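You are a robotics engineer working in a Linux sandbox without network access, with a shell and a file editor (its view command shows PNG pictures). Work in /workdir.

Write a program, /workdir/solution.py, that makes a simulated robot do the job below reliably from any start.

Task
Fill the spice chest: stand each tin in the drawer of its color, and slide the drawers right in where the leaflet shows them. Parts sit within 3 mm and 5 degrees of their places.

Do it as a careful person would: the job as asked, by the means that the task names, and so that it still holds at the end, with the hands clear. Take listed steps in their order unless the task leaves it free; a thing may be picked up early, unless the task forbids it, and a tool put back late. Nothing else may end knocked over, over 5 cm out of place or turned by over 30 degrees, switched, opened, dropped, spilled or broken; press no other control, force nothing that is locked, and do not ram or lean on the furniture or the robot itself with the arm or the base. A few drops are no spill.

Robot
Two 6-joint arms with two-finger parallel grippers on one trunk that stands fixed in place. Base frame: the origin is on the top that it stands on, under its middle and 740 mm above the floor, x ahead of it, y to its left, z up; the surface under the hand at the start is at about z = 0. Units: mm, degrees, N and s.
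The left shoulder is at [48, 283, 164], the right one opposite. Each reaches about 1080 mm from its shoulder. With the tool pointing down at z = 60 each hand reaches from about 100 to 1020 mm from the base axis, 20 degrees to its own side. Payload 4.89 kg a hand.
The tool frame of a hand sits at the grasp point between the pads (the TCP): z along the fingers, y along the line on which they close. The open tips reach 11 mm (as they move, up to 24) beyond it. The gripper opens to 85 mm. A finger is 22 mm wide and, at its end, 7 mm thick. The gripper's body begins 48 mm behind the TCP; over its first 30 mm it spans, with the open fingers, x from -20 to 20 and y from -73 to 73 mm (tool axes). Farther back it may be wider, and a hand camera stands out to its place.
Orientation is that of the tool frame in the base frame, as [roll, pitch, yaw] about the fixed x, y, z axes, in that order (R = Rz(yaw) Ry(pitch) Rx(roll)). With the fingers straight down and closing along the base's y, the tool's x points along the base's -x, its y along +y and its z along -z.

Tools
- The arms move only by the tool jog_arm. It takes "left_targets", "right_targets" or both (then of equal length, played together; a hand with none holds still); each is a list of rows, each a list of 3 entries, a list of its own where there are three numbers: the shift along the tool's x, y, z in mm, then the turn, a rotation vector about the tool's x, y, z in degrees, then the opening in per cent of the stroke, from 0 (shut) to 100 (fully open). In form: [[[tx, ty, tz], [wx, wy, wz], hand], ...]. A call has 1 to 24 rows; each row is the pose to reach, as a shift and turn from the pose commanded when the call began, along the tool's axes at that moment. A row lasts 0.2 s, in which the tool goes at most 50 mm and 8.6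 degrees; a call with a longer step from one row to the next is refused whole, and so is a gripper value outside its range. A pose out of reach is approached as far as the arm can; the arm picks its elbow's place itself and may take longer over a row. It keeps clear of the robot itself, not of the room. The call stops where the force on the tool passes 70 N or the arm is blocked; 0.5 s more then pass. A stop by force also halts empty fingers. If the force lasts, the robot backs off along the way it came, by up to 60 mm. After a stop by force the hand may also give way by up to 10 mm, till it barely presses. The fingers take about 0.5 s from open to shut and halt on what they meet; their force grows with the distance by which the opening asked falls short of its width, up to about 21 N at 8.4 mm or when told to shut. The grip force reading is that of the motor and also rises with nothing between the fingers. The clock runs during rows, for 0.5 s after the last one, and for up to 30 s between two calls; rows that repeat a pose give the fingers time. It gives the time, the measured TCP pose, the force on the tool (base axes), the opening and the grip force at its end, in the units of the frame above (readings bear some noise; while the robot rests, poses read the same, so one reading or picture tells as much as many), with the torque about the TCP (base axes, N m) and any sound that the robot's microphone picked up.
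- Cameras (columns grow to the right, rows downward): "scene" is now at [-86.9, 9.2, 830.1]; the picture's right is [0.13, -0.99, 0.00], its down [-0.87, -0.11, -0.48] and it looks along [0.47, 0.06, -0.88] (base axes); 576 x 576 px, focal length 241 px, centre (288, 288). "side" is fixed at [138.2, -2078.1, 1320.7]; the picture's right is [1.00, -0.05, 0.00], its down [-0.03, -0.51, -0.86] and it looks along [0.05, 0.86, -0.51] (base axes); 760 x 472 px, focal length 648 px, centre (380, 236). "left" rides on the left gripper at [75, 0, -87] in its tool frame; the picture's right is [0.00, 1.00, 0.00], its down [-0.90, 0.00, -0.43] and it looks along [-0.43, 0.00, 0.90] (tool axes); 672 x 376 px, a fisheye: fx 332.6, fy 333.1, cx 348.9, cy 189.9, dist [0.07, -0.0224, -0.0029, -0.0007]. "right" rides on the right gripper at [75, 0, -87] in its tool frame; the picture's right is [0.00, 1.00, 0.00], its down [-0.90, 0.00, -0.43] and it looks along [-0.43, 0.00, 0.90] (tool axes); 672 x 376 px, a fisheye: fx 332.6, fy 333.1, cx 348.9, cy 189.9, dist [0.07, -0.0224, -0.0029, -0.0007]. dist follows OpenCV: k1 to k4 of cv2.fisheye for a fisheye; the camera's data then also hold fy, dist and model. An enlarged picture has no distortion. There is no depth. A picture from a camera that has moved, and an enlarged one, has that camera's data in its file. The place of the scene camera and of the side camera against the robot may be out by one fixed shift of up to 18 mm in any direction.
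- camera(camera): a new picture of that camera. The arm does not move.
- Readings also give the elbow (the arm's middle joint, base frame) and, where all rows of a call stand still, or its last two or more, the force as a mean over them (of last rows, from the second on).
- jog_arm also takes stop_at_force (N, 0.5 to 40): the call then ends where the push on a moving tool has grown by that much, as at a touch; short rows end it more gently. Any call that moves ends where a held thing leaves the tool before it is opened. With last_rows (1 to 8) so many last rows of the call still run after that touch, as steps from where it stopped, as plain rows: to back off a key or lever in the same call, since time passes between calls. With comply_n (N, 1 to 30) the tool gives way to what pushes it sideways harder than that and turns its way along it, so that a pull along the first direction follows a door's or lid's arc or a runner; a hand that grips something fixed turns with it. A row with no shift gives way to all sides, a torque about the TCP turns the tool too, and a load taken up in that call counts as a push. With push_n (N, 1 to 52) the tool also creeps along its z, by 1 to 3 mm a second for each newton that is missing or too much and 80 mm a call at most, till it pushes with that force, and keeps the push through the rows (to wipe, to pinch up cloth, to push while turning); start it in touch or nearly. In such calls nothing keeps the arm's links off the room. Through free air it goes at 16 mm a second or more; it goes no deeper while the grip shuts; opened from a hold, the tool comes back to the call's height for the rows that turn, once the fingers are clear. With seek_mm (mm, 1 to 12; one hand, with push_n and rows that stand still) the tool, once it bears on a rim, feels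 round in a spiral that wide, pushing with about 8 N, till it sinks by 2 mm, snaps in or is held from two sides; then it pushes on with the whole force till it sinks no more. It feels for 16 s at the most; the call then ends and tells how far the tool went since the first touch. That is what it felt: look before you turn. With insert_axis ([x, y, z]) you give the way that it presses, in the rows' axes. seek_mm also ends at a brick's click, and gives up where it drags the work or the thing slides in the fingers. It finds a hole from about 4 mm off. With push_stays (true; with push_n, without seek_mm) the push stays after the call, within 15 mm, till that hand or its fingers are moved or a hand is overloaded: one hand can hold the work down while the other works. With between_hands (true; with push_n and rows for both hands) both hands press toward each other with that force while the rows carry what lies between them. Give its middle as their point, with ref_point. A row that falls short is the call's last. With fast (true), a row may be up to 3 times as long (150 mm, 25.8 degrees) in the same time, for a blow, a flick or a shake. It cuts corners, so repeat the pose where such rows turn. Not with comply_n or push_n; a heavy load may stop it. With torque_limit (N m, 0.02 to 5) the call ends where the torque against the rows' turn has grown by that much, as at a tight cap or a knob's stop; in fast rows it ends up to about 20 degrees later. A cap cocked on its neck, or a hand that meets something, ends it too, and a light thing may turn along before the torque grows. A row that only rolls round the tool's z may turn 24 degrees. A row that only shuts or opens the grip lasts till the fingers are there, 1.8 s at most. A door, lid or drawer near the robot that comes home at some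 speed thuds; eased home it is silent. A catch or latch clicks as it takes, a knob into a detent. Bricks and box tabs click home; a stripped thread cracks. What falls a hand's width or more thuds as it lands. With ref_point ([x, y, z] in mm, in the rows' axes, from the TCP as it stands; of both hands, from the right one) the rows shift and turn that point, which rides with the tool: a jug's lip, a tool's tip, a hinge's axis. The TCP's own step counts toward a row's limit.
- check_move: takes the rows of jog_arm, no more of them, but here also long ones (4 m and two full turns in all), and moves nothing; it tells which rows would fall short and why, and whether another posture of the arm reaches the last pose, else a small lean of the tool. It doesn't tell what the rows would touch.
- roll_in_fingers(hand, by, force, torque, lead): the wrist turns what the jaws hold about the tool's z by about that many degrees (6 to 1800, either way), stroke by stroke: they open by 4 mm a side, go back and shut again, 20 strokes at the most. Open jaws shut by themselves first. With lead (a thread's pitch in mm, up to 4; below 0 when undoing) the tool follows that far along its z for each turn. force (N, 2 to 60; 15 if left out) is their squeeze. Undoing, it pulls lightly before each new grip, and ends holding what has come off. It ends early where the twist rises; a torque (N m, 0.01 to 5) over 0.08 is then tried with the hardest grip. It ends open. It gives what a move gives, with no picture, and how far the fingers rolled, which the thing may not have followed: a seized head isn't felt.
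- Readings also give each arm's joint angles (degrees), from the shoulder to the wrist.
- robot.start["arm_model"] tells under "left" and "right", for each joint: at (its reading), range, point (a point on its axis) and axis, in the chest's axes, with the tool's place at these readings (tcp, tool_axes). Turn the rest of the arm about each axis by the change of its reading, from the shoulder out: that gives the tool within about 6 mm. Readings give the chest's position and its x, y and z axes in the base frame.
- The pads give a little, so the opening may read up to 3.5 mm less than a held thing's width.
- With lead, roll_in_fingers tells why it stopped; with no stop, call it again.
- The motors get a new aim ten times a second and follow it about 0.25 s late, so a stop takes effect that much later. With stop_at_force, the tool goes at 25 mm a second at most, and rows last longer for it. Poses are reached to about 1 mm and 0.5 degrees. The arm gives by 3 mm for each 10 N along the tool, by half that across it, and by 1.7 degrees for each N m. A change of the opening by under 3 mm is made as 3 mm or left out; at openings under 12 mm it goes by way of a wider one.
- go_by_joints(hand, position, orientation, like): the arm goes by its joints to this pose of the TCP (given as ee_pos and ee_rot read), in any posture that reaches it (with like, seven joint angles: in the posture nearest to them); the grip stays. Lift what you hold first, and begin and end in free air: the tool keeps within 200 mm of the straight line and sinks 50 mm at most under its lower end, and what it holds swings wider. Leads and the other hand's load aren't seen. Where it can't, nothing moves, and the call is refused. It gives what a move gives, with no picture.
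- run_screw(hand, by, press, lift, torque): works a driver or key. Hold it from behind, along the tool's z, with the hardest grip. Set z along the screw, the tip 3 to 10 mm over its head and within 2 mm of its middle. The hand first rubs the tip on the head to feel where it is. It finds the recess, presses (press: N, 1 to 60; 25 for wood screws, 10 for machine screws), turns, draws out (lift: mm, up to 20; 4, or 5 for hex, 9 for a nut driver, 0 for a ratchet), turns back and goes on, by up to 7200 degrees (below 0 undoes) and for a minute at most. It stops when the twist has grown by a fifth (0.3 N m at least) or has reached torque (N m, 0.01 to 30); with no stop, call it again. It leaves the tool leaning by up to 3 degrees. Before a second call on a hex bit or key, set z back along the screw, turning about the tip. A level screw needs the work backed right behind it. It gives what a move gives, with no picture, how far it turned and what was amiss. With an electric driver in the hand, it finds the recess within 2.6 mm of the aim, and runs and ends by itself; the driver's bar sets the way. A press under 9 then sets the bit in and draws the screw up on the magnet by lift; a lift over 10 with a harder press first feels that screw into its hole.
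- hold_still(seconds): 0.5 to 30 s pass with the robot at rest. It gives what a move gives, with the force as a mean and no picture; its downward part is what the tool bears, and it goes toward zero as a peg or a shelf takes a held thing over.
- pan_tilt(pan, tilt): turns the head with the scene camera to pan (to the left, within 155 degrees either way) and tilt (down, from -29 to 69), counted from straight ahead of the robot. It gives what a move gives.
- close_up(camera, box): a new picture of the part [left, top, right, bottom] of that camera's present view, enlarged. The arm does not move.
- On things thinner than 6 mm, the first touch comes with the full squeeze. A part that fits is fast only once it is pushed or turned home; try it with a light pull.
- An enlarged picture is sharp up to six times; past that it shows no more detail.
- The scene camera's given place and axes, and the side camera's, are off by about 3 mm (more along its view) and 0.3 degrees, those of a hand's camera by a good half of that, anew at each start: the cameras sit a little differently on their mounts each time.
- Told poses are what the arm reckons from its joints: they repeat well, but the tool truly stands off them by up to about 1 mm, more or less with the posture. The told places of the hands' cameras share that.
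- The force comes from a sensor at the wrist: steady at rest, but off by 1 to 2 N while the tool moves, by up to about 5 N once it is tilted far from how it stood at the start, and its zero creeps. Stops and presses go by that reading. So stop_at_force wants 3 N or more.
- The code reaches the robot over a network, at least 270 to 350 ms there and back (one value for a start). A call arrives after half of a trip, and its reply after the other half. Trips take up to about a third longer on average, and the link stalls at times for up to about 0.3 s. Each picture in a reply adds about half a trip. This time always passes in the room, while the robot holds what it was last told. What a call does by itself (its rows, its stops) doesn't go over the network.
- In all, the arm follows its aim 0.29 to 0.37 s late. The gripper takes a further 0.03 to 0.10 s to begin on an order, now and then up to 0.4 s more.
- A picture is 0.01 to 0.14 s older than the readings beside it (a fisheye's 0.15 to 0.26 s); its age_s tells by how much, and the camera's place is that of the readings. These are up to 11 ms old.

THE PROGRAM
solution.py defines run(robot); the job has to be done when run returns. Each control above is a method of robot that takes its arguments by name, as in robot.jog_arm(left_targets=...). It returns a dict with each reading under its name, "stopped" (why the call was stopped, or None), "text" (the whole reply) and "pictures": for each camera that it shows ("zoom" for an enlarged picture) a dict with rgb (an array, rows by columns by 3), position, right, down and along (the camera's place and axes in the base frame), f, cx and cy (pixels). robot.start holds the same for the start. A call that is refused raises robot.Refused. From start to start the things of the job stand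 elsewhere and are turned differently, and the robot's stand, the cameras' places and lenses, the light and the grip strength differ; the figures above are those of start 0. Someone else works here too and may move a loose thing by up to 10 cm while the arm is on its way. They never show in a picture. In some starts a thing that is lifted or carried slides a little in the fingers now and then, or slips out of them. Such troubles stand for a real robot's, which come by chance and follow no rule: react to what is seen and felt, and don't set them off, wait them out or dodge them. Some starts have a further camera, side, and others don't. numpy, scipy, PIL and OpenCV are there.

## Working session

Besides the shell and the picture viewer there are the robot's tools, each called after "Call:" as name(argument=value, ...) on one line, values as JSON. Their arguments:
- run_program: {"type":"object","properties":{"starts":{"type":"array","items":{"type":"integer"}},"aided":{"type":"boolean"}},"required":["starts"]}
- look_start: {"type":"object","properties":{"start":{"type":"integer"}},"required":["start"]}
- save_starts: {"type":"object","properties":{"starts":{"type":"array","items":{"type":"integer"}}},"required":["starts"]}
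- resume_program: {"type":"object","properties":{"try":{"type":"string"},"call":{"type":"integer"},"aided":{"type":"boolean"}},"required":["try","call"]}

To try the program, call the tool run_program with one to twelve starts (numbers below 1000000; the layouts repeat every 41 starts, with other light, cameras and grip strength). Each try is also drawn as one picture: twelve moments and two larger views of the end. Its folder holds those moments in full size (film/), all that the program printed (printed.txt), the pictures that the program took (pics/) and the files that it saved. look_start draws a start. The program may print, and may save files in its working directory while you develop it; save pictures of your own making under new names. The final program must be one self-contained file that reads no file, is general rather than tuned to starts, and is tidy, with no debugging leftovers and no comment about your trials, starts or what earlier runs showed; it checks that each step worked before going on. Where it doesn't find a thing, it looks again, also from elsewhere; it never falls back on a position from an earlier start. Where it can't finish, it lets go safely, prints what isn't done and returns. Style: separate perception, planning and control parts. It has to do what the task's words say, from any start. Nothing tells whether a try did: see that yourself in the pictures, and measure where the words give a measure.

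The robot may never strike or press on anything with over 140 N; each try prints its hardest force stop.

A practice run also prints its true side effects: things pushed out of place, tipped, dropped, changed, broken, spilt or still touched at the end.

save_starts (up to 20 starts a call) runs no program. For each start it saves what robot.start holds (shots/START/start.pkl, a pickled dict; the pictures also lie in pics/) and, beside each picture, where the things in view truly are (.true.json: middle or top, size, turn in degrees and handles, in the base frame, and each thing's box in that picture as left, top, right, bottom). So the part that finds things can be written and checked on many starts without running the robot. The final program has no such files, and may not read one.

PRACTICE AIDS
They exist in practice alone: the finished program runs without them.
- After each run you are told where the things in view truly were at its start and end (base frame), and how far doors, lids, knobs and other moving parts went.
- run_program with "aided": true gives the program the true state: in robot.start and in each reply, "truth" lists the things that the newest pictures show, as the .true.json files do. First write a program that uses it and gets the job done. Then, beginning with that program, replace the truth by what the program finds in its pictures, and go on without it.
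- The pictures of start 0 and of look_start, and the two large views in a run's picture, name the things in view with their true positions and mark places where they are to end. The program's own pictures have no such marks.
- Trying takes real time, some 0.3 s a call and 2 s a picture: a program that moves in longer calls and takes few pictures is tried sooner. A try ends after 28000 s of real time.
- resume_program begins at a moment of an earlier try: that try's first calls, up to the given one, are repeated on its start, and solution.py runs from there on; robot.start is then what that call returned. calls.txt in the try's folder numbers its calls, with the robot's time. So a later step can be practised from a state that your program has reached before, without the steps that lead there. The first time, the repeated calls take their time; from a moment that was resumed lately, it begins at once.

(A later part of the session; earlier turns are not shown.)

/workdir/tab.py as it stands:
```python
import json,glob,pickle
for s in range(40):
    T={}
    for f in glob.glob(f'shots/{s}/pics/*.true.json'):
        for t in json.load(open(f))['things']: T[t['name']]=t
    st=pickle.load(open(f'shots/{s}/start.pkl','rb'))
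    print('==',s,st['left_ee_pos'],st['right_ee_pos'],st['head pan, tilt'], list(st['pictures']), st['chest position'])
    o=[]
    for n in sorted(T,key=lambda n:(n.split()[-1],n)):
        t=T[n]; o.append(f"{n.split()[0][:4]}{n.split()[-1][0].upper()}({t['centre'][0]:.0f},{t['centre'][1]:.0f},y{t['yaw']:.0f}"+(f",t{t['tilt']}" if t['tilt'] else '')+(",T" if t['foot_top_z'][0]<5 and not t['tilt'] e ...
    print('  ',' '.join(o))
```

```bash
cd /workdir; sed -i "s/st\['head pan, tilt'\]/st.get('head pan, tilt')/; s/range(40)/list(range(43))+[82]/" tab.py; python3 tab.py
```

```text
== 0 [582.8, 240.5, 308.8] [364.1, -134.7, 389.0] [7.2, 61.4] ['scene', 'right', 'left', 'side'] [-0.0, 0.1, 164.0]
   bircB(349,50,y-90,T) spicC(409,50,y-90) blueD(155,-270,y152,t19) creaD(165,133,y-142,t14) greeD(162,-48,y118,t11) redD(283,-184,y-65) yellD(142,270,y131,T) spicL(633,-269,y-90,T) allsT(401,-104,y5) cinnT(327,325,y95) clovT(319,210,y22) gingT(414,-224,y178) nutmT(196,394,y-139)
== 1 [604.5, 320.1, 311.7] [653.4, -282.1, 311.9] [12.3, 60.7] ['scene', 'right', 'left', 'side'] [0.1, -0.1, 163.9]
   spicC(409,100,y-90) blueD(160,-254,y151,t23) creaD(239,138,y-8) greeD(149,10,y-63,t15) redD(200,-92,y-76) yellD(153,312,y42,t19) spicL(649,-182,y-89,T) allsT(394,-100,y81) cinnT(367,371,y158) clovT(351,283,y28) gingT(369,-160,y-90) nutmT(261,360,y136)
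== 2 [605.4, 481.5, 362.3] [372.4, -110.8, 383.0] [17.2, 59.4] ['scene', 'right', 'left', 'side'] [0.1, -0.1, 164.0]
   bircB(349,100,y-90,T) spicC(409,100,y-90) blueD(163,-201,y-88,t18) creaD(232,149,y-105) greeD(172,44,y-59,t17) redD(165,-74,y126,t12) yellD(261,253,y158) spicL(644,-162,y-88,T) allsT(389,-80,y-90) cinnT(354,428,y-60) clovT(411,340,y-123) gingT(401,-183,y180) nutmT(207,391,y-166)
== 3 [556.7, 69.1, 353.8] [455.3, -327.5, 394.1] None ['scene', 'right', 'left', 'side'] [-0.1, 0.1, 164.1]
   bircB(349,0,y-90,T) spicC(409,0,y-90) blueD(217,-397,y-5,t28) creaD(170,67,y5,t24) greeD(147,-94,y164,T) redD(150,-224,y32,t16) yellD(246,190,y142) spicL(636,-337,y-87,T) allsT(349,-167,y-144) cinnT(333,288,y159) clovT(375,196,y14) gingT(387,-242,y73) nutmT(161,232,y-1,T)
== 4 [534.5, 317.2, 304.1] [653.0, -282.0, 303.7] None ['scene', 'right', 'left', 'side'] [-0.1, 0.0, 163.9]
   bircB(349,100,y-90,T) spicC(409,100,y-90) blueD(233,-238,y11) creaD(195,180,y-36) greeD(152,44,y-83,t14) redD(156,-82,y-124,t19) yellD(253,308,y99) spicL(641,-135,y-87,T) allsT(370,-69,y47) cinnT(337,408,y-85) clovT(392,319,y-131) gingT(369,-160,y-90) nutmT(161,361,y-18,T)
== 5 [533.4, 300.9, 343.2] [374.6, -103.0, 398.4] [13.5, 65.3] ['scene', 'right', 'left', 'side'] [0.1, 0.0, 164.1]
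   bircB(349,100,y-90,T) spicC(409,100,y-90) blueD(155,-174,y101,T) creaD(261,138,y12) greeD(256,19,y172) redD(246,-90,y-90) yellD(214,247,y-62) spicL(637,-241,y-88,T) allsT(389,-80,y-90) cinnT(369,375,y63) clovT(379,280,y-90) gingT(338,-158,y-55) nutmT(275,412,y-23)
== 6 [476.0, 297.0, 374.4] [373.9, -107.0, 362.9] [11.3, 63.1] ['scene', 'right', 'left', 'side'] [-0.1, -0.1, 164.1]
   bircB(349,100,y-90,T) spicC(409,100,y-90) blueD(210,-254,y63) creaD(265,120,y-128) greeD(246,10,y-90) redD(243,-88,y69) yellD(152,226,y-71,t15) spicL(633,-117,y-93,T) allsT(406,-69,y-5) cinnT(324,392,y140) clovT(400,318,y141) gingT(378,-167,y16) nutmT(196,363,y128)
== 7 [491.0, 271.3, 278.2] [513.0, -282.0, 278.2] [8.7, 60.2] ['scene', 'right', 'left', 'side'] [-0.1, -0.1, 163.9]
   bircB(299,50,y-90,T) spicC(359,50,y-90) blueD(196,-240,y-90) creaD(95,139,y59,T) greeD(196,-40,y-90) redD(155,-140,y-15) yellD(108,278,y-39,t22) spicL(590,-292,y-88,T) allsT(321,-125,y33) cinnT(301,352,y-86) clovT(229,225,y17) gingT(363,-214,y-98) nutmT(209,330,y-90)
== 8 [531.7, 325.9, 326.5] [458.3, -125.3, 355.2] [5.0, 65.1] ['scene', 'right', 'left', 'side'] [-0.0, -0.0, 164.0]
   bircB(349,100,y-90,T) spicC(409,100,y-90) blueD(258,-233,y-155) creaD(248,130,y-169) greeD(160,2,y-2,t16) redD(210,-100,y-94) yellD(142,227,y-158,T) spicL(640,-175,y-90,T) allsT(389,-80,y-90) cinnT(321,378,y102) clovT(299,256,y77) gingT(369,-160,y-90) nutmT(206,387,y-102)
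== 9 [557.1, 65.7, 315.2] [577.5, -448.2, 359.4] None ['scene', 'right', 'left', 'side'] [0.0, -0.1, 164.0]
   bircB(349,0,y-90,T) spicC(409,0,y-90) blueD(259,-330,y-122) creaD(149,59,y102,T) greeD(153,-56,y-173,T) redD(204,-193,y26) yellD(161,187,y120,t11) puddL(569,-530,y-90) spicL(633,-253,y-92,T) allsT(385,-157,y-60) cinnT(345,305,y-27) clovT(337,198,y-173) gingT(398,-261,y-5) nutmT(151,272,y-102,T)
== 10 [465.3, 90.8, 384.7] [542.6, -352.8, 359.4] [4.7, 62.1] ['scene', 'right', 'left', 'side'] [-0.0, 0.1, 163.9]
   bircB(349,0,y-90,T) spicC(409,0,y-90) blueD(267,-294,y15) creaD(272,103,y-26) greeD(239,-80,y-153) redD(150,-204,y-47,t16) yellD(261,214,y91) spicL(638,-264,y-87,T) allsT(389,-180,y-90) cinnT(340,291,y65) clovT(405,198,y-114) gingT(399,-272,y-177) nutmT(259,280,y-90)
== 11 [581.1, 457.6, 345.5] [554.6, -82.6, 309.3] [6.2, 66.6] ['scene', 'right', 'left', 'side'] [-0.0, -0.1, 164.0]
   bircB(349,100,y-90,T) spicC(409,100,y-90) blueD(139,-194,y72,T) creaD(254,190,y8) greeD(202,42,y105) redD(270,-79,y-89) yellD(245,290,y-90) spicL(632,-192,y-91,T) allsT(392,-51,y71) cinnT(370,432,y-161) clovT(379,280,y-90) gingT(370,-143,y-93) nutmT(224,368,y-67)
== 12 [561.2, 8.2, 349.1] [348.7, -323.0, 407.2] [3.6, 62.1] ['scene', 'right', 'left', 'side'] [-0.0, 0.1, 164.1]
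   bircB(349,0,y-90,T) spicC(409,0,y-90) blueD(217,-323,y-123) creaD(147,19,y-141,t14) greeD(153,-104,y175,T) redD(257,-209,y-138) yellD(137,151,y57,T) spicL(648,-338,y-90,T) allsT(389,-163,y176) cinnT(349,260,y-90) clovT(370,194,y4) gingT(407,-249,y60) nutmT(164,323,y-136,t17)
== 13 [354.0, 160.3, 405.0] [519.6, -212.7, 306.7] [-1.0, 62.3] ['scene', 'right', 'left', 'side'] [0.0, -0.2, 163.9]
   bircB(349,100,y-90,T) spicC(409,100,y-90) blueD(188,-281,y143) creaD(200,119,y-104) greeD(246,10,y-90) redD(246,-90,y-90) yellD(146,237,y31,t15) spicL(643,-185,y-89,T) allsT(389,-80,y-90) cinnT(349,360,y-90) clovT(406,251,y76) gingT(347,-137,y-100) nutmT(225,382,y-172)
== 14 [463.2, 105.4, 379.3] [616.6, -459.2, 342.8] None ['scene', 'right', 'left', 'side'] [-0.1, -0.2, 164.1]
   bircB(349,0,y-90,T) spicC(409,0,y-90) blueD(255,-309,y59) creaD(149,76,y8,T) greeD(170,-96,y-106,t23) redD(246,-190,y-90) yellD(264,202,y33) spicL(652,-345,y-90,T) allsT(389,-180,y-90) cinnT(370,250,y141) clovT(379,180,y-90) gingT(408,-282,y6) nutmT(192,311,y-60)
== 15 [412.3, 380.5, 396.9] [555.3, -86.6, 344.4] [12.1, 64.4] ['scene', 'right', 'left', 'side'] [-0.1, 0.1, 164.0]
   bircB(349,100,y-90,T) spicC(409,100,y-90) blueD(161,-211,y19,t21) creaD(267,191,y-155) greeD(147,78,y52,t15) redD(167,-91,y88,t13) yellD(246,290,y-90) spicL(638,-191,y-87,T) allsT(360,-80,y-120) cinnT(343,440,y120) clovT(396,316,y93) gingT(282,-168,y138) nutmT(227,364,y-40)
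== 16 [544.1, 135.7, 338.6] [572.2, -312.6, 375.2] [-12.4, 59.2] ['scene', 'right', 'left', 'side'] [-0.1, -0.1, 163.8]
   bircB(349,0,y-90,T) spicC(409,0,y-90) blueD(262,-330,y62) creaD(155,108,y-143,t18) greeD(194,-35,y48) redD(271,-182,y57) yellD(166,256,y-11,t17) spicL(647,-311,y-91,T) allsT(389,-180,y-90) cinnT(327,300,y8) clovT(405,229,y-26) gingT(404,-263,y-120) nutmT(259,280,y-90)
== 17 [551.4, 102.0, 278.2] [520.4, -348.5, 379.3] [0.4, 57.2] ['scene', 'right', 'left', 'side'] [0.0, -0.1, 164.1]
   bircB(349,0,y-90,T) spicC(409,0,y-90) blueD(155,-280,y-123,t18) creaD(166,82,y112,t12) greeD(159,-21,y178,t16) redD(211,-191,y86) yellD(148,206,y71,T) spicL(639,-256,y-89,T) allsT(389,-180,y-90) cinnT(365,267,y-157) clovT(340,188,y54) gingT(347,-254,y-68) nutmT(196,343,y172)
== 18 [554.8, 83.6, 343.4] [653.7, -282.0, 272.0] [-7.5, 59.7] ['scene', 'right', 'left', 'side'] [0.1, 0.1, 164.1]
   bircB(349,0,y-90,T) spicC(409,0,y-90) blueD(172,-368,y-179,t24) creaD(166,63,y-124,t14) greeD(202,-78,y-7) redD(148,-199,y36,t16) yellD(148,181,y2,T) spicL(625,-319,y-89,T) allsT(389,-180,y-90) cinnT(349,260,y-90) clovT(344,164,y176) gingT(351,-265,y-150) nutmT(245,259,y-64)
== 19 [543.7, 470.1, 306.4] [558.4, -51.0, 306.3] None ['scene', 'right', 'left', 'side'] [-0.0, 0.1, 163.9]
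   bircB(349,100,y-90,T) spicC(409,100,y-90) blueD(261,-206,y-87) creaD(158,172,y-79,t17) greeD(153,86,y-103,t15) redD(225,-93,y-15) yellD(229,288,y-117) spicL(650,-174,y-90,T) allsT(400,-81,y-157) cinnT(344,412,y-4) clovT(416,300,y-115) gingT(369,-160,y-90) nutmT(246,409,y-66)
== 20 [182.2, 653.9, 370.0] [560.5, -35.2, 331.9] None ['scene', 'right', 'left', 'side'] [0.0, -0.1, 163.9]
   bircB(349,150,y-90,T) spicC(409,150,y-90) blueD(248,-189,y142) creaD(153,248,y-167,T) greeD(254,54,y-149) redD(155,-34,y180,t14) yellD(246,340,y-90) spicL(626,-196,y-90,T) allsT(389,-30,y-90) cinnT(348,432,y-45) clovT(346,320,y58) gingT(381,-128,y-46) nutmT(228,450,y-125)
== 21 [507.8, 410.7, 336.8] [513.1, -281.8, 336.8] [15.6, 65.7] ['scene', 'right', 'left', 'side'] [-0.1, -0.0, 164.0]
   spicC(409,100,y-90) blueD(157,-221,y-14,t13) creaD(279,180,y-14) greeD(197,54,y-71) redD(221,-55,y-168) yellD(165,327,y-26,t15) spicL(640,-145,y-89,T) allsT(389,-80,y-90) cinnT(349,360,y-90) clovT(337,295,y86) gingT(339,-159,y152) nutmT(195,436,y-139)
== 22 [493.7, 346.2, 310.4] [458.4, -124.8, 355.0] [13.4, 64.5] ['scene', 'right', 'left', 'side'] [0.0, -0.1, 164.0]
   bircB(349,100,y-90,T) spicC(409,100,y-90) blueD(279,-254,y-122) creaD(199,146,y79) greeD(231,48,y103) redD(174,-132,y136,t15) yellD(148,286,y-111,t14) spicL(646,-207,y-92,T) allsT(370,-105,y-91) cinnT(349,393,y6) clovT(347,266,y-64) gingT(386,-168,y171) nutmT(228,406,y-70)
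== 23 [156.3, 664.9, 343.3] [386.9, 35.1, 345.4] None ['scene', 'right', 'left', 'side'] [-0.1, -0.0, 164.0]
   bircB(349,150,y-90,T) spicC(409,150,y-90) blueD(196,-150,y-180) creaD(259,263,y80) greeD(143,105,y-53,t13) redD(158,-8,y-153,t13) yellD(237,381,y-91) spicL(644,-149,y-88,T) allsT(389,-30,y-90) cinnT(370,486,y158) clovT(376,377,y17) gingT(332,-118,y131) nutmT(269,478,y174)
== 24 [567.7, 300.8, 351.8] [375.2, -100.2, 382.8] [2.5, 64.2] ['scene', 'right', 'left', 'side'] [-0.2, 0.0, 164.0]
   bircB(349,100,y-90,T) spicC(409,100,y-90) blueD(162,-244,y-52,t20) creaD(274,140,y-161) greeD(264,8,y-86) redD(241,-88,y-120) yellD(246,290,y-90) spicL(630,-239,y-90,T) allsT(406,-58,y34) cinnT(309,364,y-91) clovT(367,258,y90) gingT(346,-143,y-147) nutmT(251,431,y40)
== 25 [572.1, 295.7, 344.3] [653.4, -282.0, 271.4] [3.7, 62.9] ['scene', 'right', 'left', 'side'] [0.1, -0.0, 163.9]
   bircB(349,100,y-90,T) spicC(409,100,y-90) blueD(177,-245,y-51,t19) creaD(247,179,y15) greeD(260,11,y73) redD(162,-127,y110,t11) yellD(257,301,y-121) spicL(637,-170,y-94,T) allsT(389,-80,y-90) cinnT(330,407,y-7) clovT(357,287,y108) gingT(383,-143,y-69) nutmT(161,353,y4,T)
== 26 [479.5, 290.8, 360.7] [460.6, -117.9, 323.7] None ['scene', 'right', 'left', 'side'] [-0.0, -0.1, 164.2]
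   bircB(349,100,y-90,T) spicC(409,100,y-90) blueD(209,-282,y145) creaD(190,162,y60) greeD(157,29,y-172,T) redD(246,-90,y-90) yellD(273,274,y92) spicL(629,-143,y-88,T) allsT(416,-70,y-30) cinnT(339,379,y29) clovT(379,280,y-90) gingT(405,-149,y-57) nutmT(247,410,y119)
== 27 [557.4, 63.5, 355.3] [586.3, -476.5, 343.4] [0.9, 60.0] ['scene', 'right', 'left', 'side'] [0.1, 0.0, 164.1]
   bircB(349,0,y-90,T) spicC(409,0,y-90) blueD(174,-323,y-74,t20) creaD(265,96,y5) greeD(145,-20,y103,T) redD(147,-185,y13,T) yellD(143,182,y80,T) spicL(624,-325,y-91,T) allsT(385,-167,y-2) cinnT(366,283,y-4) clovT(349,187,y-80) gingT(369,-260,y-90) nutmT(197,310,y101)
== 28 [524.2, 296.2, 346.1] [446.7, -161.0, 325.2] [5.1, 60.0] ['scene', 'right', 'left', 'side'] [0.0, -0.1, 164.0]
   bircB(299,100,y-90,T) spicC(359,100,y-90) blueD(217,-251,y-59) creaD(219,141,y9) greeD(139,-6,y111) redD(173,-121,y10) yellD(146,287,y-155) spicL(587,-226,y-86,T) allsT(339,-80,y-90) cinnT(307,396,y-172) clovT(329,280,y-90) gingT(306,-149,y138) nutmT(224,396,y131)
== 29 [558.5, 353.4, 364.3] [375.2, -100.3, 368.0] [12.5, 62.5] ['scene', 'right', 'left', 'side'] [0.0, 0.0, 164.1]
   bircB(349,100,y-90,T) spicC(409,100,y-90) blueD(174,-211,y-74,t20) creaD(164,186,y164,t23) greeD(264,54,y-33) redD(154,-90,y-35,t18) yellD(242,298,y127) spicL(638,-217,y-86,T) allsT(389,-80,y-90) cinnT(359,377,y156) clovT(344,262,y-155) gingT(401,-154,y-58) nutmT(201,413,y-109)
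== 30 [491.1, 271.6, 350.8] [465.8, -91.4, 370.1] None ['scene', 'right', 'left', 'side'] [0.0, 0.1, 163.9]
   bircB(349,100,y-90,T) spicC(409,100,y-90) blueD(264,-249,y-15) creaD(162,197,y104,t12) greeD(235,39,y-99) redD(170,-89,y50,t13) yellD(246,290,y-90) spicL(653,-156,y-90,T) allsT(407,-55,y175) cinnT(368,381,y117) clovT(397,295,y-150) gingT(374,-138,y143) nutmT(244,433,y57)
== 31 [554.4, 83.8, 359.1] [487.3, -381.6, 319.3] None ['scene', 'right', 'left', 'side'] [-0.1, -0.1, 163.9]
   bircB(299,0,y-90,T) spicC(359,0,y-90) blueD(202,-321,y135) creaD(195,90,y-90) greeD(123,-44,y80,t14) redD(125,-159,y142,t16) yellD(122,182,y-105,t19) spicL(580,-364,y-90,T) allsT(339,-180,y-90) cinnT(280,305,y-148) clovT(336,221,y66) gingT(343,-275,y60) nutmT(124,299,y95,t31)
== 32 [605.9, 385.2, 368.6] [531.3, -180.2, 319.3] [8.6, 56.6] ['scene', 'right', 'left', 'side'] [0.1, -0.1, 164.1]
   spicC(409,100,y-90) blueD(262,-259,y80) creaD(176,141,y-31,t19) greeD(168,24,y173,t22) redD(266,-83,y-90) yellD(242,291,y93) spicL(627,-201,y-88,T) allsT(389,-80,y-90) cinnT(293,380,y153) clovT(340,292,y-115) gingT(407,-157,y-177) nutmT(206,388,y156)
== 33 [504.0, 246.3, 317.9] [513.1, -281.9, 317.9] [7.2, 64.5] ['scene', 'right', 'left', 'side'] [-0.0, -0.0, 164.0]
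   bircB(299,100,y-90,T) spicC(359,100,y-90) blueD(141,-269,y161) creaD(163,141,y-42) greeD(175,6,y103) redD(191,-136,y106) yellD(92,288,y-139,T) spicL(600,-113,y-91,T) allsT(347,-60,y176) cinnT(288,378,y-49) clovT(232,270,y84) gingT(361,-153,y122) nutmT(195,353,y97)
== 34 [170.5, 662.0, 366.6] [387.6, -17.7, 381.5] [16.7, 64.6] ['scene', 'right', 'left', 'side'] [-0.0, 0.0, 164.0]
   bircB(349,150,y-90,T) spicC(409,150,y-90) blueD(209,-181,y-111) creaD(148,242,y51,T) greeD(144,115,y53,T) redD(172,-77,y-87,t27) yellD(209,357,y-163) spicL(635,-171,y-92,T) allsT(389,-30,y-90) cinnT(366,391,y-1) clovT(416,314,y-171) gingT(337,-123,y156) nutmT(253,459,y22)
== 35 [363.8, 136.9, 404.9] [653.9, -282.3, 272.3] [5.4, 60.5] ['scene', 'right', 'left', 'side'] [0.1, -0.1, 164.0]
   bircB(349,50,y-90,T) spicC(409,50,y-90) blueD(198,-295,y-90) creaD(152,141,y10,t15) greeD(255,-30,y171) redD(277,-199,y-146) yellD(266,197,y73) spicL(638,-234,y-87,T) allsT(389,-130,y-90) cinnT(329,325,y-6) clovT(413,209,y-25) gingT(369,-210,y-90) nutmT(150,324,y-18,t90)
== 36 [530.0, 351.1, 338.1] [551.2, -104.8, 278.3] [15.0, 68.8] ['scene', 'right', 'left', 'side'] [-0.0, -0.1, 163.8]
   bircB(299,100,y-90,T) spicC(359,100,y-90) blueD(223,-218,y-8) creaD(103,152,y162,t16) greeD(177,9,y38) redD(196,-90,y-90) yellD(101,284,y160,T) spicL(594,-199,y-88,T) allsT(339,-80,y-90) cinnT(296,415,y-8) clovT(297,274,y123) gingT(336,-139,y87) nutmT(220,373,y-59)
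== 37 [559.2, 360.1, 386.1] [527.1, -192.3, 319.8] [-4.3, 63.5] ['scene', 'right', 'left', 'side'] [0.0, -0.1, 164.0]
   spicC(409,100,y-90) blueD(250,-296,y-50,t17) creaD(224,161,y40) greeD(221,1,y129) redD(263,-141,y-134) yellD(153,297,y6,T) spicL(633,-155,y-91,T) allsT(389,-80,y-90) cinnT(367,374,y-88) clovT(341,263,y108) gingT(369,-160,y-90) nutmT(259,380,y-90)
== 38 [152.3, 646.2, 392.6] [473.3, 37.0, 278.2] None ['scene', 'right', 'left', 'side'] [0.1, 0.0, 164.2]
   bircB(349,150,y-90,T) spicC(409,150,y-90) blueD(173,-164,y-137,t17) creaD(246,240,y-90) greeD(235,108,y46) redD(171,-25,y6,t26) yellD(223,342,y-93) spicL(648,-150,y-90,T) allsT(401,-84,y3) cinnT(365,444,y-58) clovT(379,330,y-90) gingT(283,-117,y72) nutmT(226,457,y128)
== 39 [476.1, 296.4, 385.8] [385.9, -48.1, 392.5] [12.3, 64.7] ['scene', 'right', 'left', 'side'] [0.1, 0.1, 164.1]
   bircB(349,100,y-90,T) spicC(409,100,y-90) blueD(200,-257,y-76) creaD(210,179,y14) greeD(237,44,y-178) redD(148,-86,y24,T) yellD(232,310,y67) spicL(632,-215,y-88,T) allsT(389,-80,y-90) cinnT(349,360,y-90) clovT(408,258,y165) gingT(341,-151,y159) nutmT(240,405,y149)
== 40 [544.1, 137.3, 302.6] [417.8, -225.0, 326.9] [6.5, 58.4] ['scene', 'right', 'left', 'side'] [-0.2, -0.0, 164.2]
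   bircB(299,0,y-90,T) spicC(359,0,y-90) blueD(155,-303,y-78) creaD(216,119,y6) greeD(200,-34,y51) redD(168,-186,y-119) yellD(114,193,y93,t12) spicL(591,-259,y-88,T) allsT(335,-161,y94) cinnT(256,312,y-23) clovT(318,154,y-84) gingT(309,-239,y-2) nutmT(125,264,y38,t24)
== 41 [505.7, 243.0, 298.3] [448.6, -156.5, 362.8] [2.8, 62.0] ['scene', 'right', 'left', 'side'] [0.2, 0.1, 164.0]
   bircB(349,50,y-90,T) spicC(409,50,y-90) blueD(155,-270,y152,t19) creaD(165,133,y-142,t14) greeD(162,-48,y118,t11) redD(283,-184,y-65) yellD(142,270,y131,T) spicL(633,-269,y-90,T) allsT(401,-104,y5) cinnT(327,325,y95) clovT(319,210,y22) gingT(414,-224,y178) nutmT(196,394,y-139)
== 42 [542.8, 303.0, 302.6] [653.7, -282.2, 302.5] [7.0, 61.9] ['scene', 'right', 'left', 'side'] [-0.3, -0.1, 163.9]
   bircB(349,100,y-90,T) spicC(409,100,y-90) blueD(160,-254,y151,t23) creaD(239,138,y-8) greeD(149,10,y-63,t15) redD(200,-92,y-76) yellD(153,312,y42,t19) spicL(649,-182,y-89,T) allsT(394,-100,y81) cinnT(367,371,y158) clovT(351,283,y28) gingT(369,-160,y-90) nutmT(261,360,y136)
== 82 [522.7, 203.3, 342.5] [633.8, -351.1, 312.9] [1.7, 64.2] ['scene', 'right', 'left', 'side'] [0.2, 0.1, 164.1]
   bircB(349,50,y-90,T) spicC(409,50,y-90) blueD(155,-270,y152,t19) creaD(165,133,y-142,t14) greeD(162,-48,y118,t11) redD(283,-184,y-65) yellD(142,270,y131,T) spicL(633,-269,y-90,T) allsT(401,-104,y5) cinnT(327,325,y95) clovT(319,210,y22) gingT(414,-224,y178) nutmT(196,394,y-139)
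```

```bash
cd /workdir; python3 - <<'E'
import cv2,numpy as np,pickle
def sheet(ids,name):
    ims=[]
    for s in ids:
        im=cv2.imread(f'shots/{s}/pics/000_scene.png')
        print(s,im.shape, open(f'shots/{s}/pics/000_scene.json').read())
        im=cv2.resize(im,(576,int(576*im.shape[0]/im.shape[1])))
        c=np.zeros((576,576,3),np.uint8); c[:im.shape[0]]=im[:576]
        cv2.putText(c,str(s),(5,25),0,1,(0,255,0),2)
        ims.append(c)
    cv2.imwrite(name,np.vstack([np.hstack(ims[i:i+3]) for i in range(0,len(ims),3)]))
sheet([3,4,9,20,35,31],'pics/a.png')
print(pickle.load(open('shots/3/start.pkl','rb'))['text'])
E
```

```text
3 (576, 576, 3) {"position": [369.6, -1631.1, 1082.4], "right": [0.9904, 0.1384, 0.0], "down": [0.0731, -0.5232, -0.8491], "along": [-0.1176, 0.8409, -0.5283], "f": 791.3, "cx": 288.0, "cy": 288.0, "age_s": 0.051}
4 (576, 576, 3) {"position": [246.1, -2112.4, 1191.7], "right": [1.0, 0.0022, 0.0], "down": [0.001, -0.4487, -0.8937], "along": [-0.002, 0.8937, -0.4487], "f": 791.3, "cx": 288.0, "cy": 288.0, "age_s": 0.026}
9 (576, 576, 3) {"position": [-1463.5, -2035.6, 390.5], "right": [0.7686, -0.6397, 0.0], "down": [-0.1211, -0.1456, -0.9819], "along": [0.6281, 0.7547, -0.1894], "f": 791.3, "cx": 288.0, "cy": 288.0, "age_s": 0.113}
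20 (576, 576, 3) {"position": [208.3, -1496.2, 1160.9], "right": [0.9997, -0.0236, 0.0], "down": [-0.0141, -0.5972, -0.802], "along": [0.019, 0.8017, -0.5974], "f": 791.3, "cx": 288.0, "cy": 288.0, "age_s": 0.107}
35 (576, 576, 3) {"position": [-85.4, 7.1, 831.3], "right": [0.0948, -0.9955, 0.0], "down": [-0.8663, -0.0825, -0.4927], "along": [0.4905, 0.0467, -0.8702], "f": 215.4, "cx": 288.0, "cy": 288.0, "age_s": 0.115}
31 (576, 576, 3) {"position": [218.7, 158.8, 1479.9], "right": [-0.8951, 0.4459, 0.0], "down": [0.4428, 0.8889, -0.117], "along": [-0.0522, -0.1048, -0.9931], "f": 791.3, "cx": 288.0, "cy": 288.0, "age_s": 0.045}
time_s: 0.0
left_ee_pos: [556.7, 69.1, 353.8]
left_ee_rot: [180.0, 0.0, 180.0]
left_ft_force: [0.0, 0.0, 0.0]
left_torque: [0.0, 0.0, 0.0]
left_gripper_width: 85.3
left_finger_force: 0.0
left_joint angles: [22.5, 13.8, 0.0, 73.4, 87.2, 90.0, 22.5]
left_elbow: [151.1, 374.8, 577.0]
right_ee_pos: [455.3, -327.5, 394.1]
right_ee_rot: [180.0, 0.0, -180.0]
right_ft_force: [0.0, 0.0, 0.0]
right_torque: [0.0, 0.0, 0.0]
right_gripper_width: 85.3
right_finger_force: 0.1
right_joint angles: [-6.1, -14.2, 0.0, 95.4, 81.2, 90.0, -6.1]
right_elbow: [-43.0, -402.2, 576.0]
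chest position: [-0.1, 0.1, 164.1]
chest axes: [[1.0, 0.0, 0.0], [0.0, 1.0, 0.0], [0.0, 0.0, 1.0]]
```

View /workdir/pics/a.png

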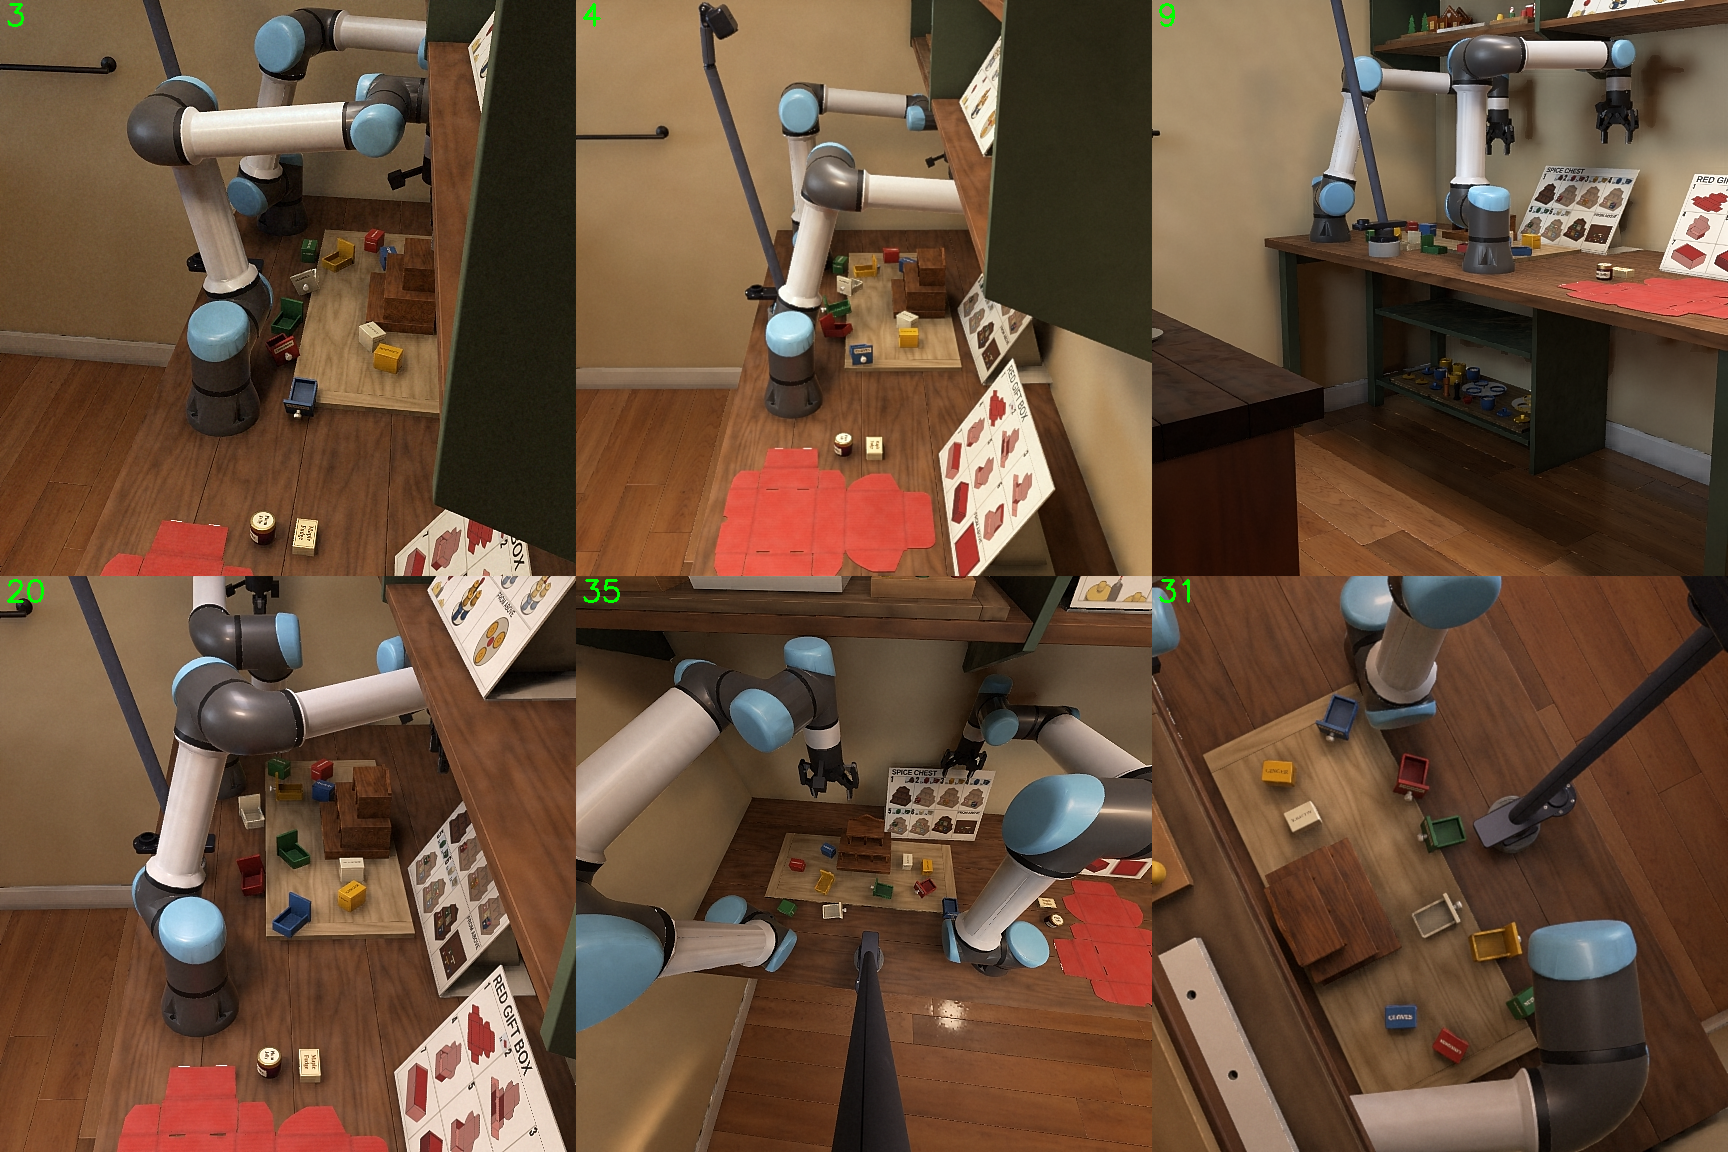

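```bash
cd /workdir; cat > solution.py <<'E'
import numpy as np, pickle
def run(robot):
    print([m for m in dir(robot) if not m.startswith('_')])
    r=robot.close_up(camera='scene',box=[310,170,455,280]); print(r['text']); print({k:(v if k!='rgb' else v.shape) for k,v in r['pictures']['zoom'].items()})
    r=robot.close_up(camera='scene',box=[315,175,390,250])
    r=robot.close_up(camera='scene',box=[250,225,335,310])
    r=robot.close_up(camera='scene',box=[250,285,350,365])
    r=robot.camera(camera='right'); print(r['text'], list(r))
    r=robot.close_up(camera='right',box=[200,0,500,200]); print(r['text']); print({k:(v if k!='rgb' else v.shape) for k,v in r['pictures']['zoom'].items()})
    r=robot.check_move(right_targets=[[[100,0,0],[0,0,0],100]]); print(r)
    r=robot.jog_arm(right_targets=[[[40,0,0],[0,0,0],100],[[80,0,0],[0,0,0],100]]); print(r['text'], list(r), list(r['pictures']))
E
```

```text
(no output)
```

Call:
run_program(starts=[1])

```text
start 1: the program ran to its end; ended at 5 s after 8 calls; force stops 0; side effects: none; picture: runs/005_start1/film.png
truly, at the start (base frame, mm): red spice drawer middle [200.0, -92.0, 43.0], turned -76.0 degrees; cinnamon tin middle [367.0, 371.0, 36.0], turned 158.0 degrees; yellow spice drawer middle [153.0, 312.0, 36.0], turned 42.0 degrees; ginger tin middle [369.0, -160.0, 36.0], turned -90.0 degrees; blue spice drawer middle [160.0, -254.0, 37.0], turned 151.0 degrees; cloves tin middle [351.0, 283.0, 36.0], turned 28.0 degrees; green spice drawer middle [149.0, 10.0, 35.0], turned -63.0 degrees; nutmeg tin middle [261.0, 360.0, 36.0], turned 136.0 degrees; cream spice drawer middle [239.0, 138.0, 43.0], turned -8.0 degrees; allspice tin middle [394.0, -100.0, 36.0], turned 81.0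 degrees; spice chest leaflet middle [649.0, -182.0, 133.0], turned -89.0 degrees; spice chest middle [409.0, 100.0, 107.0], turned -90.0 degrees
truly, at the end (base frame, mm): red spice drawer middle [200.0, -92.0, 43.0], turned -76.0 degrees; cinnamon tin middle [367.0, 371.0, 36.0], turned 158.0 degrees; yellow spice drawer middle [153.0, 312.0, 36.0], turned 42.0 degrees; ginger tin middle [369.0, -160.0, 36.0], turned -90.0 degrees; blue spice drawer middle [160.0, -254.0, 37.0], turned 151.0 degrees; cloves tin middle [351.0, 283.0, 36.0], turned 28.0 degrees; green spice drawer middle [149.0, 10.0, 35.0], turned -63.0 degrees; nutmeg tin middle [261.0, 360.0, 36.0], turned 136.0 degrees; cream spice drawer middle [239.0, 138.0, 43.0], turned -8.0 degrees; allspice tin middle [394.0, -100.0, 36.0], turned 81.0 degrees; spice chest leaflet middle [649.0, -182.0, 133.0], turned -89.0 degrees; spice chest middle [409.0, 100.0, 107.0], turned -90.0 degrees
['Refused', 'start']
3.97 times; it has an f, cx and cy of its own
{'position': array([-87.1,  15.9, 831. ]), 'right': array([ 0.2132, -0.977 ,  0.    ]), 'down': array([-0.8521, -0.1859, -0.4893]), 'along': array([ 0.478 ,  0.1043, -0.8721]), 'f': 917.0, 'cx': -87.4, 'cy': 538.3, 'age_s': 0.037, 'rgb': (576, 576, 3)}
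taken ['stopped', 'text', 'taken', 'pictures']
1.91 times; it has an f, cx and cy of its own
{'position': array([ 578.8, -281.9,  399.4]), 'right': array([-1.4e-03,  1.0e+00, -1.0e-04]), 'down': array([0.9026, 0.0013, 0.4304]), 'along': array([ 4.304e-01,  5.000e-04, -9.026e-01]), 'f': 634.6, 'cx': 333.0, 'cy': 538.1, 'age_s': 0.174, 'rgb': (672, 672, 3)}
{'stopped': None, 'text': 'every row is in reach', 'every row is in reach': '', 'pictures': {}}
time_s: 4.9
left_ee_pos: [604.5, 319.9, 311.6]
left_ee_rot: [180.0, -0.1, 179.9]
left_ft_force: [-0.1, -0.2, 0.1]
left_torque: [0.02, -0.01, 0.0]
left_gripper_width: 85.2
left_finger_force: 0.1
left_joint angles: [-3.6, 6.3, 0.0, 88.5, 94.7, 90.0, -3.7]
left_elbow: [107.0, 416.0, 585.9]
right_ee_pos: [573.2, -282.1, 311.9]
right_ee_rot: [180.0, 0.2, -180.0]
right_ft_force: [0.5, 0.1, -0.1]
right_torque: [0.0, 0.07, 0.0]
right_gripper_width: 85.2
right_finger_force: 0.0
right_joint angles: [0.4, 3.1, 0.0, 92.0, 95.3, 90.0, 0.4]
right_elbow: [82.9, -413.1, 588.0]
right joints allow a turn about the tool's z of: [170.0, -170.0]
chest position: [0.1, -0.1, 163.9]
chest axes: [[1.0, -0.0001, 0.0], [0.0001, 1.0, 0.0], [0.0, 0.0, 1.0]]
head pan, tilt: [12.3, 60.7] ['stopped', 'text', 'time_s', 'left_ee_pos', 'left_ee_rot', 'left_ft_force', 'left_torque', 'left_gripper_width', 'left_finger_force', 'left_joint angles', 'left_elbow', 'right_ee_pos', 'right_ee_rot', 'right_ft_force', 'right_torque', 'right_gripper_width', 'right_finger_force', 'right_joint angles', 'right_elbow', "right joints allow a turn about the tool's z of", 'chest position', 'chest axes', 'head pan, tilt', 'pictures'] []
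```

```bash
cd /workdir; ls -R runs/005_start1; cat runs/005_start1/calls.txt; python3 - <<'E'
import cv2,glob,numpy as np
fs=sorted(glob.glob('runs/005_start1/pics/*zoom*.png'))
print(fs)
ims=[cv2.resize(cv2.imread(f),(800,800),interpolation=cv2.INTER_CUBIC) for f in fs[:4]]
cv2.imwrite('pics/a.png',np.vstack([np.hstack(ims[:2]),np.hstack(ims[2:4])]))
E
```

```text
runs/005_start1:
calls.txt
film
film.png
pics
printed.txt
solution.py

runs/005_start1/film:
00_0s.png
01_0s.png
02_0s.png
03_0s.png
04_0s.png
05_0s.png
06_5s.png
07_5s.png
08_5s.png
09_5s.png
10_5s.png
11_5s.png

runs/005_start1/pics:
000_left.json
000_left.png
000_right.json
000_right.png
000_scene.json
000_scene.png
000_side.json
000_side.png
001_zoom.json
001_zoom.png
002_zoom.json
002_zoom.png
003_zoom.json
003_zoom.png
004_zoom.json
004_zoom.png
005_right.json
005_right.png
006_zoom.json
006_zoom.png
1 0.2 s close_up
2 0.8 s close_up
3 1.3 s close_up
4 1.9 s close_up
5 2.4 s camera
6 2.9 s close_up
7 3.5 s check_move
8 4.9 s jog_arm
['runs/005_start1/pics/001_zoom.png', 'runs/005_start1/pics/002_zoom.png', 'runs/005_start1/pics/003_zoom.png', 'runs/005_start1/pics/004_zoom.png', 'runs/005_start1/pics/006_zoom.png']
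```

View /workdir/pics/a.png

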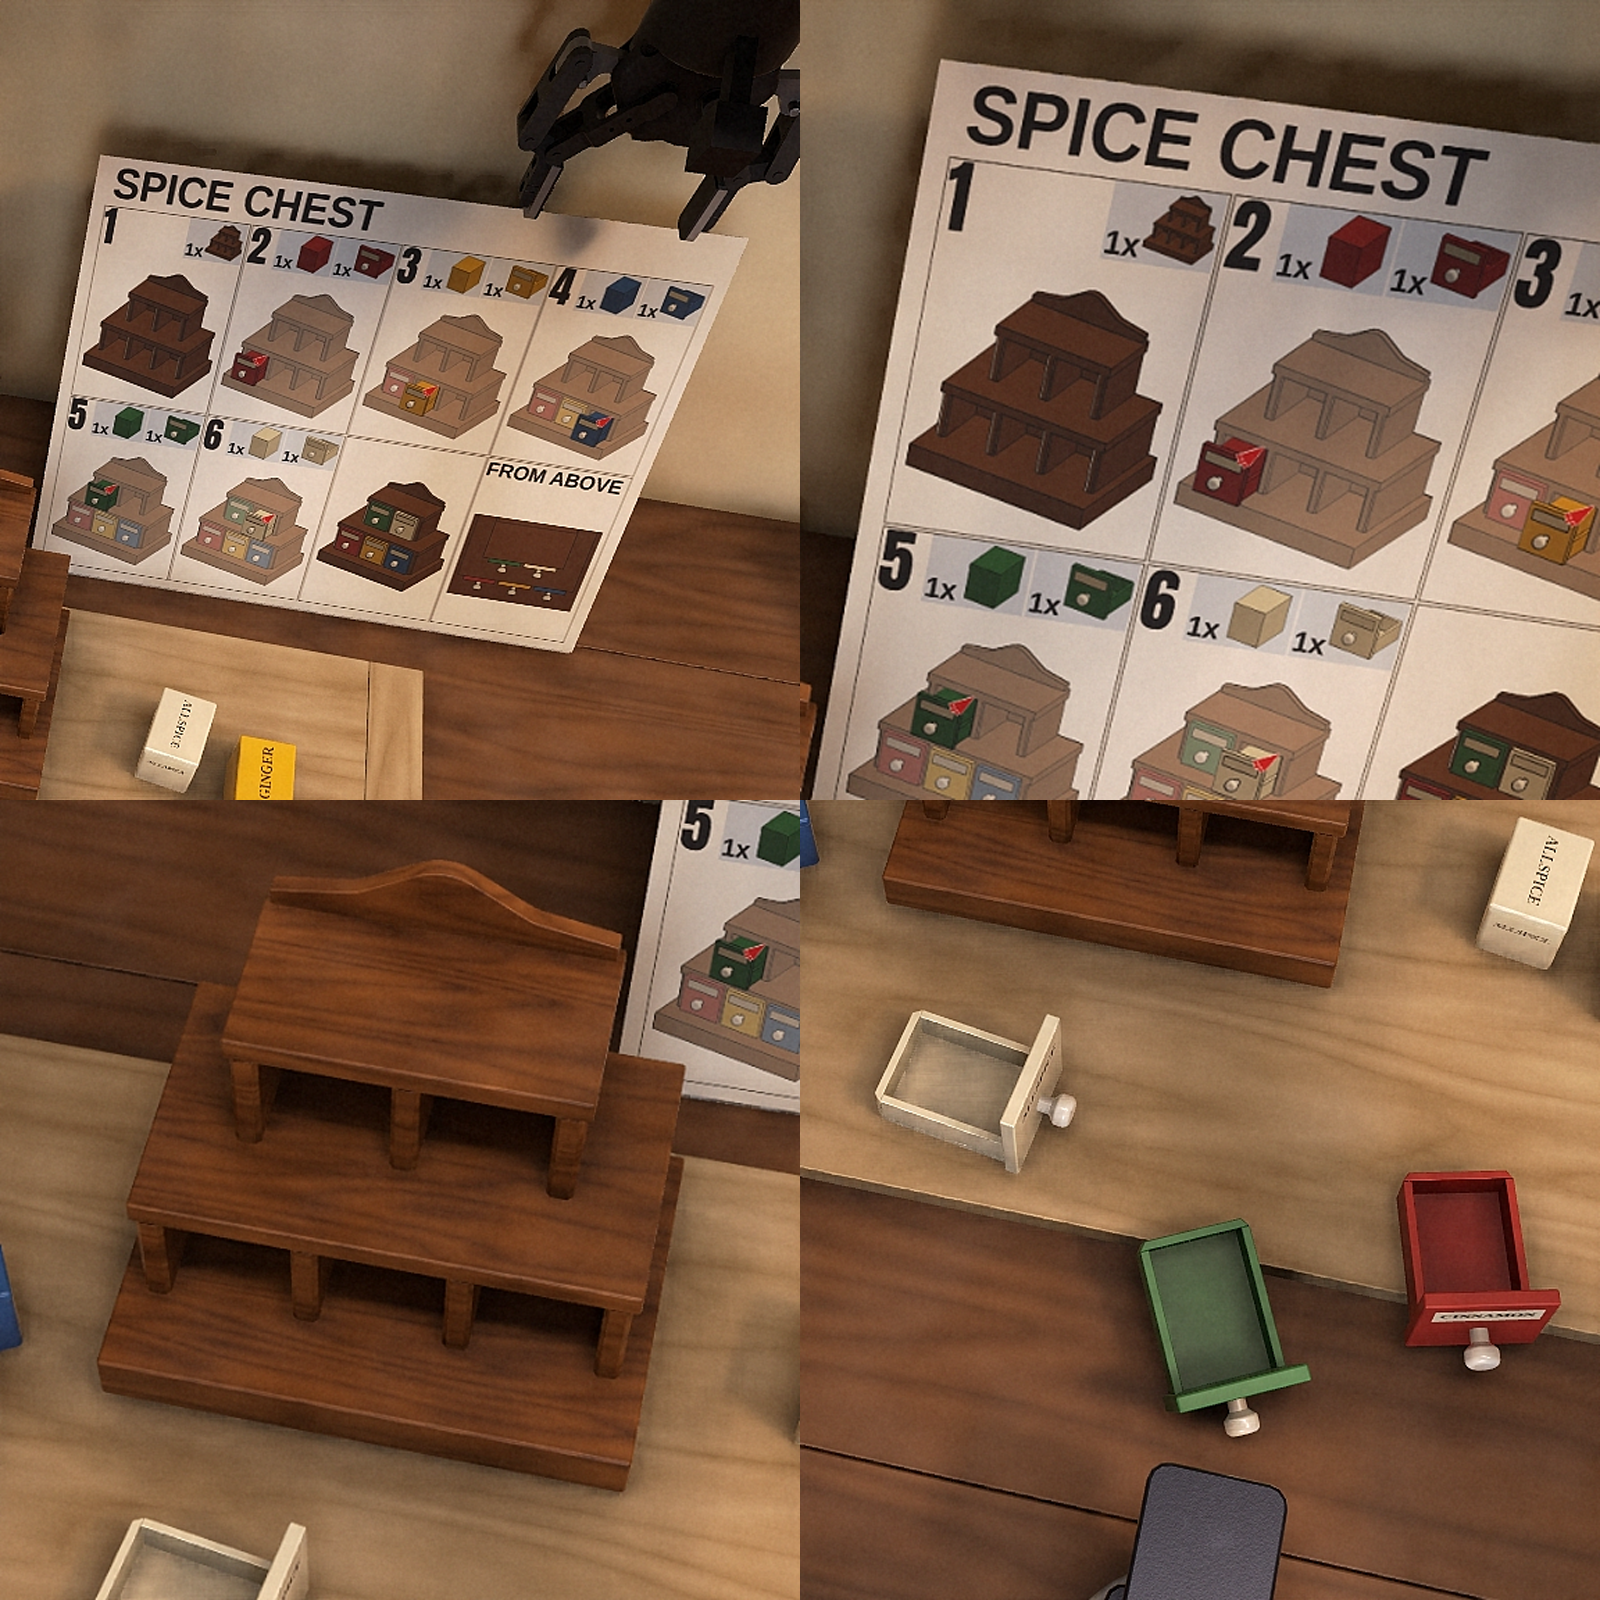

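```bash
cd /workdir; python3 - <<'E'
import cv2,numpy as np,pickle,json
def proj(c,P):
    d=np.asarray(P,float)-c['position']; x=d@np.array(c['right']); y=d@np.array(c['down']); z=d@np.array(c['along'])
    if 'dist' in c:
        r=np.hypot(x,y); th=np.arctan2(r,z); k=c['dist']; td=th*(1+k[0]*th**2+k[1]*th**4+k[2]*th**6+k[3]*th**8)
        return np.stack([c['f']*td*x/r+c['cx'],c['fy']*td*y/r+c['cy']],-1)
    return np.stack([c['f']*x/z+c['cx'],c['f']*y/z+c['cy']],-1)
tiles=[]
for s in range(41):
    st=pickle.load(open(f'shots/{s}/start.pkl','rb'))
    T={}
    for cam in st['pictures']:
        for t in json.load(open(f'shots/{s}/pics/000_{cam}.true.json'))['things']: T[t['name']]=t
    L=T['spice chest leaflet']; a=np.radians(L['yaw']); ex=np.array([np.cos(a),np.sin(a),0]); ey=np.array([-np.sin(a),np.cos(a),0])
    c=np.array([L['centre'][0],L['centre'][1],0])
    u,v=np.meshgrid(np.linspace(-210,210,260),np.linspace(1,0,180))
    P=c+u[...,None]*ex+(-96+v[...,None]*135)*ey+v[...,None]*np.array([0,0,265])
    cam='scene' if 'head pan, tilt' in st else 'right'
    p=st['pictures'][cam]; uv=proj(p,P).astype(np.float32)
    im=cv2.remap(p['rgb'][...,::-1],uv[...,0],uv[...,1],cv2.INTER_CUBIC); cv2.putText(im,str(s),(200,20),0,.6,(0,255,0),2)
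    tiles.append(im)
tiles.append(tiles[0]*0)
cv2.imwrite('pics/a.png',np.vstack([np.hstack(tiles[i:i+7]) for i in range(0,42,7)]))
cv2.imwrite('pics/b.png',np.vstack([np.hstack([cv2.resize(cv2.imread(f'shots/{s}/pics/000_side.png'),(760,472)) for s in r]) for r in ((3,9),(20,31))]))
for s in (3,9,20,31): print(open(f'shots/{s}/pics/000_side.json').read())
E
```

```text
{"position": [-1126.4, -1646.7, 1335.3], "right": [0.8845, -0.4665, 0.0], "down": [-0.3521, -0.6675, -0.6561], "along": [0.3061, 0.5803, -0.7547], "f": 386.7, "cx": 380.0, "cy": 236.0, "age_s": 0.067}
{"position": [469.2, -1933.2, 392.1], "right": [0.992, 0.1265, 0.0], "down": [0.0125, -0.098, -0.9951], "along": [-0.1259, 0.9871, -0.0988], "f": 648.4, "cx": 380.0, "cy": 236.0, "age_s": 0.105}
{"position": [-1220.7, -1256.4, 1446.1], "right": [0.7269, -0.6868, 0.0], "down": [-0.5699, -0.6032, -0.558], "along": [0.3832, 0.4056, -0.8299], "f": 310.6, "cx": 380.0, "cy": 236.0, "age_s": 0.06}
{"position": [-1231.9, -2162.3, 483.8], "right": [0.9068, -0.4217, 0.0], "down": [-0.105, -0.2258, -0.9685], "along": [0.4084, 0.8782, -0.2491], "f": 648.4, "cx": 380.0, "cy": 236.0, "age_s": 0.051}
```

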